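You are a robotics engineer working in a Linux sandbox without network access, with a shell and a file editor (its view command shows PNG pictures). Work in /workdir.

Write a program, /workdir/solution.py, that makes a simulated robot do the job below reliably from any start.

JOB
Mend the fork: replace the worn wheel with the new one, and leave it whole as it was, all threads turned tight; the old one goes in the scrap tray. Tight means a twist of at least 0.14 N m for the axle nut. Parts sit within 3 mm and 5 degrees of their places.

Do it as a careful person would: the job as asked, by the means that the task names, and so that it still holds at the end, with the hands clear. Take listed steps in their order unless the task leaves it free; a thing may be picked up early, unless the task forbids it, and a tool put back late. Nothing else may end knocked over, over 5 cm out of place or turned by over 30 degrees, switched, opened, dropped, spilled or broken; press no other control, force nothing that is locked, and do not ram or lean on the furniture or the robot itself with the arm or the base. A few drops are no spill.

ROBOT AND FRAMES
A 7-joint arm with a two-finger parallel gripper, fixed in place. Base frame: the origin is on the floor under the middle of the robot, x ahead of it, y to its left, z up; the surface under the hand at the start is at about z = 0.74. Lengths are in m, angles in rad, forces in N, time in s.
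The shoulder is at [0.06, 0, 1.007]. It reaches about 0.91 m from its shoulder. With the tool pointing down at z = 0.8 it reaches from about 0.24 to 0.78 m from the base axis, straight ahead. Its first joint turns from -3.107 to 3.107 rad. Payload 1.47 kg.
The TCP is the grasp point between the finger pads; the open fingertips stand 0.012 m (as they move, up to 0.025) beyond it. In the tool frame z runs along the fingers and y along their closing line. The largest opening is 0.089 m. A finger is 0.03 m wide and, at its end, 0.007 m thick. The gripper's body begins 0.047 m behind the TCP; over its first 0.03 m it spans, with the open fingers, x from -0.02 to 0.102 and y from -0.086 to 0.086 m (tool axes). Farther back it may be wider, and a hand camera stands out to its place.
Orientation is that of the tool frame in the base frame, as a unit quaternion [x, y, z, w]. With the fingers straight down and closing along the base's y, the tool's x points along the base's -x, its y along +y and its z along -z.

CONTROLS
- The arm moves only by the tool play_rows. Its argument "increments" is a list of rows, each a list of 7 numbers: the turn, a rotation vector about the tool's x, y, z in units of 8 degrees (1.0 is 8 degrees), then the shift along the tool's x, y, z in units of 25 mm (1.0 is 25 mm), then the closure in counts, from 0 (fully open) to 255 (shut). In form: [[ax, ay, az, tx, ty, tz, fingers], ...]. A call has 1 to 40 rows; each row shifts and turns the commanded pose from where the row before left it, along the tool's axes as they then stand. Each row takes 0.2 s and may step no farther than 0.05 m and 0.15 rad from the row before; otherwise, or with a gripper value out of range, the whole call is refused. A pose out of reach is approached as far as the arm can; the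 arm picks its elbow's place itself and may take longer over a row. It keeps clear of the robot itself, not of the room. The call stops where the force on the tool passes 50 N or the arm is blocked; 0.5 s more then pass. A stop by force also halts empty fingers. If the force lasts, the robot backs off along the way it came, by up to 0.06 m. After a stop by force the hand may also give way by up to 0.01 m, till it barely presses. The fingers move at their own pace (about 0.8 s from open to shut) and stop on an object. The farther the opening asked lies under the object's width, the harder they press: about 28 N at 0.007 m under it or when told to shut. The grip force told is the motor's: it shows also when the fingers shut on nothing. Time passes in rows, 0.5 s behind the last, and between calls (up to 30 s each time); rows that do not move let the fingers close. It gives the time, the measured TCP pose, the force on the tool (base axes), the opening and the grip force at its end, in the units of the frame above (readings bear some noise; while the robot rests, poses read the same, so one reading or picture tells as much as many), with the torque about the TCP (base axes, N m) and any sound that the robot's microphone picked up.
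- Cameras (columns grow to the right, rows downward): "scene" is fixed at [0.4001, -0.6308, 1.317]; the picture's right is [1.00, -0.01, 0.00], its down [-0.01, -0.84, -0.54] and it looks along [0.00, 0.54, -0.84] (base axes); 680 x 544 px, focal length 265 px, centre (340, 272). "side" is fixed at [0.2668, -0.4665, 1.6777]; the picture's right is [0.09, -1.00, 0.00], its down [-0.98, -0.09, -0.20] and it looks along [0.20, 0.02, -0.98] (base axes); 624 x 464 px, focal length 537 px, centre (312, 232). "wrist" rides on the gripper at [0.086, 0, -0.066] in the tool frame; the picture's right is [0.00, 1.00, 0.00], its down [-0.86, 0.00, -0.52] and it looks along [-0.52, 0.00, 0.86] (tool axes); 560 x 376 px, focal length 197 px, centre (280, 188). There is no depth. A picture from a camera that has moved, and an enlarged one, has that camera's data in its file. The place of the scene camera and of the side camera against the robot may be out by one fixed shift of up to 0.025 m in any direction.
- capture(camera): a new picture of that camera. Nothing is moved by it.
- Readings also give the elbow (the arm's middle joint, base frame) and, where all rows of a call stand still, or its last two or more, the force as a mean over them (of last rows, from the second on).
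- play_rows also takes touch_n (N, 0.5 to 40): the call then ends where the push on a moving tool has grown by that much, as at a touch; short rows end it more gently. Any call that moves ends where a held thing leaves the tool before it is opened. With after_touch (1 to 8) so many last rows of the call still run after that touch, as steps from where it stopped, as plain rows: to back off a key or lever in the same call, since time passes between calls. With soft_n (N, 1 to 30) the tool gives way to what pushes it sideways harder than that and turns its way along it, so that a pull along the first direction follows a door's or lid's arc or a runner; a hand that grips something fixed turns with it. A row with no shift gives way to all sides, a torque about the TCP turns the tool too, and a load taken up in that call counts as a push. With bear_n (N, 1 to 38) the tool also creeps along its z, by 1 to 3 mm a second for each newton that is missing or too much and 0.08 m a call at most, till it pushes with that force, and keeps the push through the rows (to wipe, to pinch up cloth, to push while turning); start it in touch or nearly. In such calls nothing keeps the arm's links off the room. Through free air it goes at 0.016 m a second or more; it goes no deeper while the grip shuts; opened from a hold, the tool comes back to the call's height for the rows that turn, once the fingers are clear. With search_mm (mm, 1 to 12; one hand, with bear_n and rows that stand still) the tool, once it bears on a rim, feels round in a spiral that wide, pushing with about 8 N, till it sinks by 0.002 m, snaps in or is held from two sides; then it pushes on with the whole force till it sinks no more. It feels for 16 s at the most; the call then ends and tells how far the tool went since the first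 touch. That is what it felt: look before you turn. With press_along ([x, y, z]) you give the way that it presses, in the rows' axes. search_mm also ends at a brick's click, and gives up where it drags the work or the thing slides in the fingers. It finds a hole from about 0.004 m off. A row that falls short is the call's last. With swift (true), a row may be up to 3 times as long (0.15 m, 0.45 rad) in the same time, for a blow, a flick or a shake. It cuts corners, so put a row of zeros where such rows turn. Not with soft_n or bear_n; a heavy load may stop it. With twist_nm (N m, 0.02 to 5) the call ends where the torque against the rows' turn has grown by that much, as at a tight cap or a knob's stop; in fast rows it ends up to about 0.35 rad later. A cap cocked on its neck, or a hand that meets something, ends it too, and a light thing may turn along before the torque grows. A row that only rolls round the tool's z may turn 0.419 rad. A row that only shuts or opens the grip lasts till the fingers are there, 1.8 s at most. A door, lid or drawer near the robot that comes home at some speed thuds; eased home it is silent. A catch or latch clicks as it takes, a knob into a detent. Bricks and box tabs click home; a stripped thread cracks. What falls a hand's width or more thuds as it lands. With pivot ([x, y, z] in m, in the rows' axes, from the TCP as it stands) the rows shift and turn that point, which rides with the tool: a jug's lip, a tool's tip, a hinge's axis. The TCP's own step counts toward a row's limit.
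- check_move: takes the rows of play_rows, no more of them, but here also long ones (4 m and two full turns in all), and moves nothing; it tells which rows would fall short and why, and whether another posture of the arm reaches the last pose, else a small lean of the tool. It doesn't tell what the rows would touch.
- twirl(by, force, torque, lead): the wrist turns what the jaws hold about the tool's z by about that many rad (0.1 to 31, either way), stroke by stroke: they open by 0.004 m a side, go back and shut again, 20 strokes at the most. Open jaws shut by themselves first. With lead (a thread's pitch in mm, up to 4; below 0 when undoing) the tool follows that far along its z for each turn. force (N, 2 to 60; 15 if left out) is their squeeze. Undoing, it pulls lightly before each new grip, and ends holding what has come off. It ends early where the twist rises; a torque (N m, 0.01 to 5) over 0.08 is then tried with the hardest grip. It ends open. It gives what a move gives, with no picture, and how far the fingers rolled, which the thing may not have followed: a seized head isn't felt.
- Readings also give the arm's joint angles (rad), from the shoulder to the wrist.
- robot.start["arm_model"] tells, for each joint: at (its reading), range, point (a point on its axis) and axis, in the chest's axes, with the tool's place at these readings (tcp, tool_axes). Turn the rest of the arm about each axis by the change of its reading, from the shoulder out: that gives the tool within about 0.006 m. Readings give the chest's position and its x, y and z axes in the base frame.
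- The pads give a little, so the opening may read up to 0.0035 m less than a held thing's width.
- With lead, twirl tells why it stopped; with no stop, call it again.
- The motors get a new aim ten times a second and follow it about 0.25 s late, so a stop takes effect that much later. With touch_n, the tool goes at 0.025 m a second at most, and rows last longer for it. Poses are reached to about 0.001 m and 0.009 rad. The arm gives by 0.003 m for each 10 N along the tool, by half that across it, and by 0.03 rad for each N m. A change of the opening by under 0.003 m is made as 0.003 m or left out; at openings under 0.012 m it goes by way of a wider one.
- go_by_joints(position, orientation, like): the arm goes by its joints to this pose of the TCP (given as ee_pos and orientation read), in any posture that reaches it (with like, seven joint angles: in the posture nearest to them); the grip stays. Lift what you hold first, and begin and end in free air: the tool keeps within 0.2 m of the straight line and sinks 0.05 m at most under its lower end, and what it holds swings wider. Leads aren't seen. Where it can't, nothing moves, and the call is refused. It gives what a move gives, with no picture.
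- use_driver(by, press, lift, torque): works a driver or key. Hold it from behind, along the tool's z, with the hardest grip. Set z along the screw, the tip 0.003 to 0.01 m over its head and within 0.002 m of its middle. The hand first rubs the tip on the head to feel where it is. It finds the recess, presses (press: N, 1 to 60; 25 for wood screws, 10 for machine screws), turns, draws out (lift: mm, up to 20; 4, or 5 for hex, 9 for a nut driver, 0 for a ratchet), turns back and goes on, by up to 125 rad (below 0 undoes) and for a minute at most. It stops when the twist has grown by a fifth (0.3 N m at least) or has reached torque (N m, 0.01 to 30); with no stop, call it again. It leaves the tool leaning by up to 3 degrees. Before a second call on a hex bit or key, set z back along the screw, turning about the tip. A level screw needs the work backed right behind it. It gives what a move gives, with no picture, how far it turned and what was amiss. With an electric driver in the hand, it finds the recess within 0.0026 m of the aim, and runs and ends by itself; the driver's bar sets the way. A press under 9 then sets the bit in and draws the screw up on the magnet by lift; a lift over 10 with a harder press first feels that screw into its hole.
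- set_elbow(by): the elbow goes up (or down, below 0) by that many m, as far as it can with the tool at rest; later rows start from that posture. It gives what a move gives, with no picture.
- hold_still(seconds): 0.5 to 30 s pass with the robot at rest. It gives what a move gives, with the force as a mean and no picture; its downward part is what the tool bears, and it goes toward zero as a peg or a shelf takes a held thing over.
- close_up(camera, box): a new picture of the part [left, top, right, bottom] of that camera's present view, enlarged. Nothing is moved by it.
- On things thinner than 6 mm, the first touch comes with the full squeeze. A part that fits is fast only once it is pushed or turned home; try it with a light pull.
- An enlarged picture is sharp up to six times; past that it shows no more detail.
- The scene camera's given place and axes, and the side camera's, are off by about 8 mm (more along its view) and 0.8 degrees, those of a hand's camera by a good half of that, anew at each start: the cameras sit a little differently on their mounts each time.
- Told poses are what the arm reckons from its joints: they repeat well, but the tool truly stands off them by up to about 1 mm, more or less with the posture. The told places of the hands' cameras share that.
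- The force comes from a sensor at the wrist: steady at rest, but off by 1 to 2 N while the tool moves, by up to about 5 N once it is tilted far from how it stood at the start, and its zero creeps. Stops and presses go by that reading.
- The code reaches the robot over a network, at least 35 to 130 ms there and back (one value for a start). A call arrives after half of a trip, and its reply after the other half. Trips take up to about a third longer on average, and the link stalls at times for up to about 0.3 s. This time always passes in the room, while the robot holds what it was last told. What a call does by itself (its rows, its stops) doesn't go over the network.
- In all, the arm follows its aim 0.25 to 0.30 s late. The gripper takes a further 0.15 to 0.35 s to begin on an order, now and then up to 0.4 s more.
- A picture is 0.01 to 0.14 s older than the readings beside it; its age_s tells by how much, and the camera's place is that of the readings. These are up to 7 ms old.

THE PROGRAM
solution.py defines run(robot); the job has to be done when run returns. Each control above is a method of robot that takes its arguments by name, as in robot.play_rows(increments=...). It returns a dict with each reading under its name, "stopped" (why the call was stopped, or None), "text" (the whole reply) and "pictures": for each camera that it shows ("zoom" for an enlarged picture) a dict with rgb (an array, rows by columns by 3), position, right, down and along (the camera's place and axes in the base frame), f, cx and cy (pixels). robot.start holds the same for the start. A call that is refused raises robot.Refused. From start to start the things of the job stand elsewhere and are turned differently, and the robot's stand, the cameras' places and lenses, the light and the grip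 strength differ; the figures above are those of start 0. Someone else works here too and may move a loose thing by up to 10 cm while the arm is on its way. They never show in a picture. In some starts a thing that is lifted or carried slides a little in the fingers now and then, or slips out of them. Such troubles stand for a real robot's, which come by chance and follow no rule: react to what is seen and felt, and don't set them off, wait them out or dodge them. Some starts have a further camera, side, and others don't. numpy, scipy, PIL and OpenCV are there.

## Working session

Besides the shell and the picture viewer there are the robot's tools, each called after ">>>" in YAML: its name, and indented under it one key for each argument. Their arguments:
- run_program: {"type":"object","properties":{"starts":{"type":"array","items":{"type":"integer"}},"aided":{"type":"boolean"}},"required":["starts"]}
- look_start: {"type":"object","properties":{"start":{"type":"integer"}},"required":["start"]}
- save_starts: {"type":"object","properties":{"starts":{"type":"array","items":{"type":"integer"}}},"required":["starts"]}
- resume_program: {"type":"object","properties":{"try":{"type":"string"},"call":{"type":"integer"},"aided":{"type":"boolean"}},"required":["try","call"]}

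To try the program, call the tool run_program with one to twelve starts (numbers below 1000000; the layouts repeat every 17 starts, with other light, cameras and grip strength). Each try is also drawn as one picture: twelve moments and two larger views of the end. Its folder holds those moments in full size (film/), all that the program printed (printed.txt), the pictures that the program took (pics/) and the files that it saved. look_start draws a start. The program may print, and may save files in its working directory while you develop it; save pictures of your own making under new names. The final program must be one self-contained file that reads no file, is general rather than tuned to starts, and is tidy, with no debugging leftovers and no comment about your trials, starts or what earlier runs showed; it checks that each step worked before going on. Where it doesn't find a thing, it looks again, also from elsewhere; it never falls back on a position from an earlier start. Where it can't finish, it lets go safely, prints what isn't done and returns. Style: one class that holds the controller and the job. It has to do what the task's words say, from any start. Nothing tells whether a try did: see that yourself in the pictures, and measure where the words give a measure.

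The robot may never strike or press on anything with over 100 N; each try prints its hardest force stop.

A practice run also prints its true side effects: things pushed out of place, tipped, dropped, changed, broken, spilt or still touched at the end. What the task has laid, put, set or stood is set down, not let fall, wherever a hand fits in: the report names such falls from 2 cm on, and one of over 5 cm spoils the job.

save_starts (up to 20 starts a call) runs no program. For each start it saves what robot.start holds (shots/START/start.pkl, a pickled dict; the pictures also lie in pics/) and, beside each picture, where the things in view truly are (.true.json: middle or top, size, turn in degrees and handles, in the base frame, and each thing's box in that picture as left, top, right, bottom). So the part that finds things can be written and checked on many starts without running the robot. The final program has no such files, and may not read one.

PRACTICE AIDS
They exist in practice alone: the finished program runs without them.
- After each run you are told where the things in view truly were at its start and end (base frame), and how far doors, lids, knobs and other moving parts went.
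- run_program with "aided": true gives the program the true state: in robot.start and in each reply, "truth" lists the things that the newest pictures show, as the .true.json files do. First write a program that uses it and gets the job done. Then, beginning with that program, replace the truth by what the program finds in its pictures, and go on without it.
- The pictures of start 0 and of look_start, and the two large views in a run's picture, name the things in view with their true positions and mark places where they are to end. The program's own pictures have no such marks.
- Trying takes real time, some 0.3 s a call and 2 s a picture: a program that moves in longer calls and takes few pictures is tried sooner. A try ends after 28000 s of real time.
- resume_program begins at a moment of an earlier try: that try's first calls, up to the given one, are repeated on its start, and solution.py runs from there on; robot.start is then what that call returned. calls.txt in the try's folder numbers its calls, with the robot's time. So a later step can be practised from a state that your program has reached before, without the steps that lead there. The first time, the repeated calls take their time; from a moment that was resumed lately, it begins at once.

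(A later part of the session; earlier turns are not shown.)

>>> run_program:
  starts: [612,613,614,615,616,617,618,619,620,621,622,623]
  aided: false

```text
start 612: the program ran to its end; ended at 608 s after 173 calls; force stops 0; side effects: none; picture: runs/057_start612/film.png
truly, at the start (base frame, m): new wheel middle [0.554, -0.235, 0.757], turned -13.0 degrees; red fork leg middle [0.47, -0.392, 0.812], turned -90.0 degrees; axle nut middle [0.47, -0.37, 0.824], turned -90.0 degrees; worn wheel middle [0.47, -0.37, 0.789], turned -90.0 degrees; scrap tray top [0.435, -0.581, 0.744], turned -68.0 degrees
truly, at the end (base frame, m): new wheel middle [0.47, -0.37, 0.789], turned 66.0 degrees; red fork leg middle [0.47, -0.392, 0.812], turned -90.0 degrees; axle nut middle [0.47, -0.37, 0.824], turned -99.0 degrees; worn wheel middle [0.436, -0.581, 0.761], turned -97.0 degrees; scrap tray top [0.436, -0.581, 0.744], turned -68.0 degrees; scrap tray middle [0.436, -0.581, 0.754], turned -68.0 degrees; fork leaflet middle [0.803, -0.428, 0.873], turned -85.0 degrees
Done: the new wheel is fitted, the nut is home and tight, and the worn wheel lies in the tray.

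start 613: the program ran to its end; ended at 593 s after 171 calls; force stops 0; side effects: none; picture: runs/057_start613/film.png
truly, at the start (base frame, m): new wheel middle [0.366, -0.179, 0.757], turned 135.0 degrees; red fork leg middle [0.47, -0.392, 0.812], turned -90.0 degrees; axle nut middle [0.47, -0.37, 0.824], turned -90.0 degrees; worn wheel middle [0.47, -0.37, 0.789], turned -90.0 degrees; scrap tray top [0.335, -0.537, 0.744], turned -101.0 degrees; scrap tray middle [0.335, -0.537, 0.754], turned -101.0 degrees
truly, at the end (base frame, m): new wheel middle [0.47, -0.37, 0.789], turned -89.0 degrees; red fork leg middle [0.47, -0.392, 0.812], turned -90.0 degrees; axle nut middle [0.47, -0.37, 0.824], turned -89.0 degrees; worn wheel middle [0.336, -0.537, 0.761], turned -130.0 degrees; scrap tray top [0.335, -0.537, 0.744], turned -101.0 degrees; scrap tray middle [0.335, -0.537, 0.754], turned -101.0 degrees
Done: the new wheel is fitted, the nut is home and tight, and the worn wheel lies in the tray.

start 614: the program ran to its end; ended at 611 s after 186 calls; force stops 0; side effects: none; picture: runs/057_start614/film.png
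truly, at the start (base frame, m): new wheel middle [0.267, 0.523, 0.757], turned 92.0 degrees; red fork leg middle [0.397, 0.409, 0.812], turned -45.0 degrees; axle nut middle [0.382, 0.424, 0.824], turned -45.0 degrees; worn wheel middle [0.382, 0.424, 0.789], turned -45.0 degrees; scrap tray top [0.49, 0.231, 0.744], turned -48.0 degrees; scrap tray middle [0.49, 0.231, 0.754], turned -48.0 degrees; fork leaflet middle [0.581, 0.513, 0.873], turned -46.0 degrees
truly, at the end (base frame, m): new wheel middle [0.382, 0.425, 0.789], turned -173.0 degrees; red fork leg middle [0.398, 0.409, 0.812], turned -45.0 degrees; axle nut middle [0.382, 0.424, 0.824], turned -66.0 degrees; worn wheel middle [0.492, 0.232, 0.761], turned -18.0 degrees; scrap tray top [0.491, 0.231, 0.744], turned -48.0 degrees; scrap tray middle [0.491, 0.231, 0.754], turned -48.0 degrees; fork leaflet middle [0.581, 0.513, 0.873], turned -46.0 degrees
Trying again: the new wheel slipped out of the fingers.
Done: the new wheel is fitted, the nut is home and tight, and the worn wheel lies in the tray.

start 615: the program ran to its end; ended at 604 s after 170 calls; force stops 0; side effects: none; picture: runs/057_start615/film.png
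truly, at the start (base frame, m): new wheel middle [0.198, 0.596, 0.757], turned -54.0 degrees; red fork leg middle [0.342, 0.52, 0.812], turned 0.0 degrees; axle nut middle [0.32, 0.52, 0.824], turned 0.0 degrees; worn wheel middle [0.32, 0.52, 0.789], turned 0.0 degrees; scrap tray top [0.548, 0.499, 0.744], turned -18.0 degrees; roller shaft middle [-0.23, 0.51, 0.83], turned 0.0 degrees; shaft nut middle [-0.035, 0.41, 0.747], turned 0.0 degrees; roller bearing middle [-0.03, 0.495, 0.744], turned 161.0 degrees; belt pulley middle [-0.115, 0.425, 0.748], turned 0.0 degrees; orange star wheel middle [-0.105, 0.545, 0.747], turned 92.0 degrees; green intake wheel middle [-0.36, 0.56, 0.75], turned 46.0 degrees; roller leaflet middle [-0.23, 0.799, 0.873], turned 0.0 degrees
truly, at the end (base frame, m): new wheel middle [0.32, 0.519, 0.789], turned -49.0 degrees; red fork leg middle [0.343, 0.52, 0.812], turned 0.0 degrees; axle nut middle [0.32, 0.52, 0.824], turned -6.0 degrees; worn wheel middle [0.549, 0.499, 0.761], turned 12.0 degrees; scrap tray top [0.548, 0.5, 0.744], turned -18.0 degrees; scrap tray middle [0.548, 0.5, 0.754], turned -18.0 degrees; fork leaflet middle [0.382, 0.839, 0.873], turned 3.0 degrees
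Done: the new wheel is fitted, the nut is home and tight, and the worn wheel lies in the tray.

start 616: the program ran to its end; ended at 606 s after 169 calls; force stops 0; side effects: none; picture: runs/057_start616/film.png
truly, at the start (base frame, m): new wheel middle [0.105, 0.603, 0.757], turned 10.0 degrees; red fork leg middle [0.242, 0.52, 0.812], turned 0.0 degrees; axle nut middle [0.22, 0.52, 0.824], turned 0.0 degrees; worn wheel middle [0.22, 0.52, 0.789], turned 0.0 degrees; scrap tray top [0.397, 0.478, 0.744], turned -5.0 degrees
truly, at the end (base frame, m): new wheel middle [0.22, 0.52, 0.789], turned 9.0 degrees; red fork leg middle [0.242, 0.52, 0.812], turned 0.0 degrees; axle nut middle [0.22, 0.52, 0.824], turned -5.0 degrees; worn wheel middle [0.397, 0.479, 0.761], turned 145.0 degrees; scrap tray top [0.397, 0.478, 0.744], turned -5.0 degrees; scrap tray middle [0.397, 0.478, 0.754], turned -5.0 degrees; fork leaflet middle [0.344, 0.788, 0.873], turned -8.0 degrees
Done: the new wheel is fitted, the nut is home and tight, and the worn wheel lies in the tray.

start 617: the program ran to its end; ended at 617 s after 195 calls; force stops 0; side effects: none; picture: runs/057_start617/film.png
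truly, at the start (base frame, m): new wheel middle [0.226, 0.336, 0.757], turned -55.0 degrees; red fork leg middle [0.442, 0.52, 0.812], turned 0.0 degrees; axle nut middle [0.42, 0.52, 0.824], turned 0.0 degrees; worn wheel middle [0.42, 0.52, 0.789], turned 0.0 degrees; scrap tray top [0.648, 0.471, 0.744], turned 8.0 degrees; shaft nut middle [0.065, 0.41, 0.747], turned 0.0 degrees; roller bearing middle [0.07, 0.495, 0.744], turned 161.0 degrees; roller shaft middle [-0.13, 0.51, 0.83], turned 0.0 degrees; belt pulley middle [-0.015, 0.425, 0.748], turned 0.0 degrees; orange star wheel middle [-0.005, 0.545, 0.747], turned 92.0 degrees
truly, at the end (base frame, m): new wheel middle [0.42, 0.52, 0.789], turned 73.0 degrees; red fork leg middle [0.443, 0.52, 0.812], turned 0.0 degrees; axle nut middle [0.42, 0.52, 0.824], turned -8.0 degrees; worn wheel middle [0.651, 0.472, 0.761], turned -22.0 degrees; scrap tray top [0.648, 0.471, 0.744], turned 8.0 degrees; scrap tray middle [0.648, 0.471, 0.754], turned 8.0 degrees; fork leaflet middle [0.491, 0.814, 0.873], turned 11.0 degrees
Trying again: the fork leg slipped out of the fingers.
Done: the new wheel is fitted, the nut is home and tight, and the worn wheel lies in the tray.

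start 618: the program ran to its end; ended at 587 s after 169 calls; force stops 0; side effects: none; picture: runs/057_start618/film.png
truly, at the start (base frame, m): new wheel middle [-0.001, 0.675, 0.757], turned -151.0 degrees; red fork leg middle [0.142, 0.62, 0.812], turned 0.0 degrees; axle nut middle [0.12, 0.62, 0.824], turned 0.0 degrees; worn wheel middle [0.12, 0.62, 0.789], turned 0.0 degrees; scrap tray top [0.307, 0.663, 0.744], turned 19.0 degrees
truly, at the end (base frame, m): new wheel middle [0.12, 0.62, 0.789], turned -159.0 degrees; red fork leg middle [0.142, 0.62, 0.812], turned 0.0 degrees; axle nut middle [0.12, 0.62, 0.824], turned -9.0 degrees; worn wheel middle [0.307, 0.663, 0.761], turned -131.0 degrees; scrap tray top [0.307, 0.663, 0.744], turned 19.0 degrees; scrap tray middle [0.307, 0.663, 0.754], turned 19.0 degrees; fork leaflet middle [0.185, 0.912, 0.873], turned 10.0 degrees
Done: the new wheel is fitted, the nut is home and tight, and the worn wheel lies in the tray.

start 619: the program ran to its end; ended at 593 s after 169 calls; force stops 0; side effects: none; picture: runs/057_start619/film.png
truly, at the start (base frame, m): new wheel middle [0.37, 0.482, 0.757], turned -19.0 degrees; red fork leg middle [0.52, 0.458, 0.812], turned -90.0 degrees; axle nut middle [0.52, 0.48, 0.824], turned -90.0 degrees; worn wheel middle [0.52, 0.48, 0.789], turned -90.0 degrees; scrap tray top [0.524, 0.275, 0.744], turned -116.0 degrees
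truly, at the end (base frame, m): new wheel middle [0.52, 0.48, 0.789], turned -96.0 degrees; red fork leg middle [0.52, 0.459, 0.812], turned -90.0 degrees; axle nut middle [0.52, 0.48, 0.824], turned -105.0 degrees; worn wheel middle [0.523, 0.274, 0.761], turned 94.0 degrees; scrap tray top [0.524, 0.275, 0.744], turned -116.0 degrees; scrap tray middle [0.524, 0.275, 0.754], turned -116.0 degrees; fork leaflet middle [0.783, 0.464, 0.873], turned -91.0 degrees
Done: the new wheel is fitted, the nut is home and tight, and the worn wheel lies in the tray.

start 620: the program ran to its end; ended at 595 s after 171 calls; force stops 0; side effects: none; picture: runs/057_start620/film.png
truly, at the start (base frame, m): new wheel middle [0.257, 0.345, 0.757], turned 131.0 degrees; red fork leg middle [0.468, 0.338, 0.812], turned -45.0 degrees; axle nut middle [0.453, 0.354, 0.824], turned -45.0 degrees; worn wheel middle [0.453, 0.354, 0.789], turned -45.0 degrees; scrap tray top [0.607, 0.202, 0.744], turned -45.0 degrees; shaft nut middle [0.124, 0.527, 0.747], turned -45.0 degrees; belt pulley middle [0.078, 0.594, 0.748], turned -45.0 degrees; roller bearing middle [0.187, 0.583, 0.744], turned 116.0 degrees; roller shaft middle [0.057, 0.735, 0.83], turned -45.0 degrees; orange star wheel middle [0.17, 0.672, 0.747], turned 47.0 degrees
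truly, at the end (base frame, m): new wheel middle [0.453, 0.353, 0.789], turned -130.0 degrees; red fork leg middle [0.468, 0.338, 0.812], turned -45.0 degrees; axle nut middle [0.453, 0.354, 0.824], turned -53.0 degrees; worn wheel middle [0.608, 0.201, 0.761], turned -45.0 degrees; scrap tray top [0.607, 0.202, 0.744], turned -45.0 degrees; scrap tray middle [0.607, 0.202, 0.754], turned -45.0 degrees; fork leaflet middle [0.765, 0.5, 0.873], turned -46.0 degrees
Done: the new wheel is fitted, the nut is home and tight, and the worn wheel lies in the tray.

start 621: the program ran to its end; ended at 618 s after 183 calls; force stops 0; side effects: none; picture: runs/057_start621/film.png
truly, at the start (base frame, m): new wheel middle [0.361, -0.262, 0.757], turned 125.0 degrees; red fork leg middle [0.47, -0.392, 0.812], turned -90.0 degrees; axle nut middle [0.47, -0.37, 0.824], turned -90.0 degrees; worn wheel middle [0.47, -0.37, 0.789], turned -90.0 degrees; scrap tray top [0.558, -0.556, 0.744], turned -67.0 degrees; shaft nut middle [0.36, -0.015, 0.747], turned -90.0 degrees; roller shaft middle [0.46, 0.18, 0.83], turned -90.0 degrees; roller bearing middle [0.445, -0.02, 0.744], turned 71.0 degrees; belt pulley middle [0.375, 0.065, 0.748], turned -90.0 degrees; orange star wheel middle [0.495, 0.055, 0.747], turned 2.0 degrees
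truly, at the end (base frame, m): new wheel middle [0.47, -0.37, 0.789], turned -163.0 degrees; red fork leg middle [0.47, -0.392, 0.812], turned -90.0 degrees; axle nut middle [0.47, -0.37, 0.824], turned -95.0 degrees; worn wheel middle [0.56, -0.556, 0.761], turned 144.0 degrees; scrap tray top [0.558, -0.555, 0.744], turned -67.0 degrees; scrap tray middle [0.558, -0.555, 0.754], turned -67.0 degrees; fork leaflet middle [0.805, -0.436, 0.873], turned -91.0 degrees
Done: the new wheel is fitted, the nut is home and tight, and the worn wheel lies in the tray.

start 622: the program ran to its end; ended at 645 s after 188 calls; force stops 0; side effects: none; picture: runs/057_start622/film.png
truly, at the start (base frame, m): new wheel middle [0.312, 0.526, 0.757], turned 164.0 degrees; red fork leg middle [0.47, 0.408, 0.812], turned -90.0 degrees; axle nut middle [0.47, 0.43, 0.824], turned -90.0 degrees; worn wheel middle [0.47, 0.43, 0.789], turned -90.0 degrees; scrap tray top [0.409, 0.226, 0.744], turned -103.0 degrees
truly, at the end (base frame, m): new wheel middle [0.47, 0.431, 0.789], turned -128.0 degrees; red fork leg middle [0.47, 0.408, 0.812], turned -90.0 degrees; axle nut middle [0.47, 0.43, 0.824], turned -97.0 degrees; worn wheel middle [0.409, 0.227, 0.761], turned -103.0 degrees; scrap tray top [0.409, 0.226, 0.744], turned -103.0 degrees; scrap tray middle [0.409, 0.226, 0.754], turned -103.0 degrees; fork leaflet middle [0.692, 0.297, 0.873], turned -80.0 degrees
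Trying again: the new wheel slipped out of the fingers.
Done: the new wheel is fitted, the nut is home and tight, and the worn wheel lies in the tray.

start 623: the program ran to its end; ended at 641 s after 208 calls; force stops 0; side effects: none; picture: runs/057_start623/film.png
truly, at the start (base frame, m): new wheel middle [0.159, 0.579, 0.757], turned -13.0 degrees; red fork leg middle [0.327, 0.55, 0.812], turned -45.0 degrees; axle nut middle [0.311, 0.566, 0.824], turned -45.0 degrees; worn wheel middle [0.311, 0.566, 0.789], turned -45.0 degrees; scrap tray top [0.449, 0.386, 0.744], turned -77.0 degrees; scrap tray middle [0.449, 0.386, 0.754], turned -77.0 degrees
truly, at the end (base frame, m): new wheel middle [0.311, 0.566, 0.789], turned -17.0 degrees; red fork leg middle [0.327, 0.551, 0.812], turned -45.0 degrees; axle nut middle [0.311, 0.566, 0.824], turned -50.0 degrees; worn wheel middle [0.449, 0.385, 0.761], turned -42.0 degrees; scrap tray top [0.45, 0.386, 0.744], turned -77.0 degrees; scrap tray middle [0.45, 0.386, 0.754], turned -77.0 degrees; fork leaflet middle [0.549, 0.738, 0.873], turned -59.0 degrees
Trying again: the worn wheel slipped out of the fingers.
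Done: the new wheel is fitted, the nut is home and tight, and the worn wheel lies in the tray.
```

```bash
cd /workdir && cmp solution.py runs/057_start623/solution.py && echo "solution.py is the file that ran" && python - <<'E'
import glob
from PIL import Image, ImageDraw
fs=sorted(glob.glob('/workdir/runs/057_start*/film.png'))
M=Image.new('RGB',(4*450,3*300))
for i,f in enumerate(fs):
    im=Image.open(f).convert('RGB').crop((660,600,1260,1000)).resize((450,300)); ImageDraw.Draw(im).text((4,4),f.split('/')[-2],fill=(0,255,0)); M.paste(im,(i%4*450,i//4*300))
M.save('/workdir/ends057.png')
E
```

```text
solution.py is the file that ran
```

View /workdir/ends057.png

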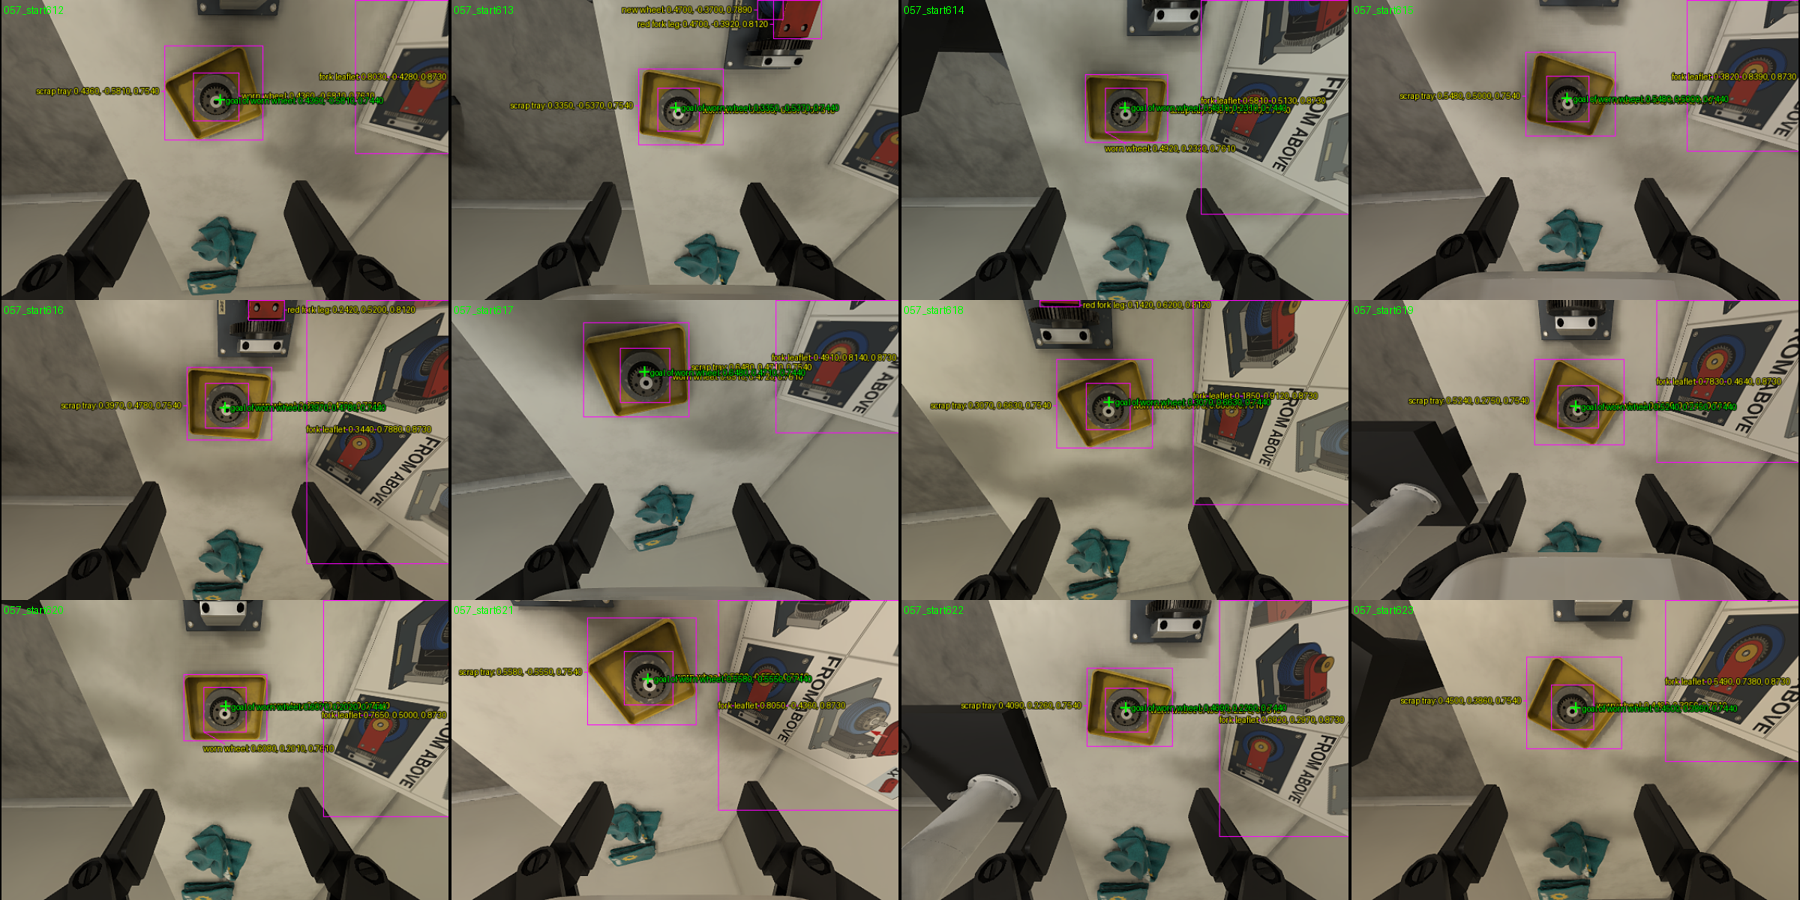

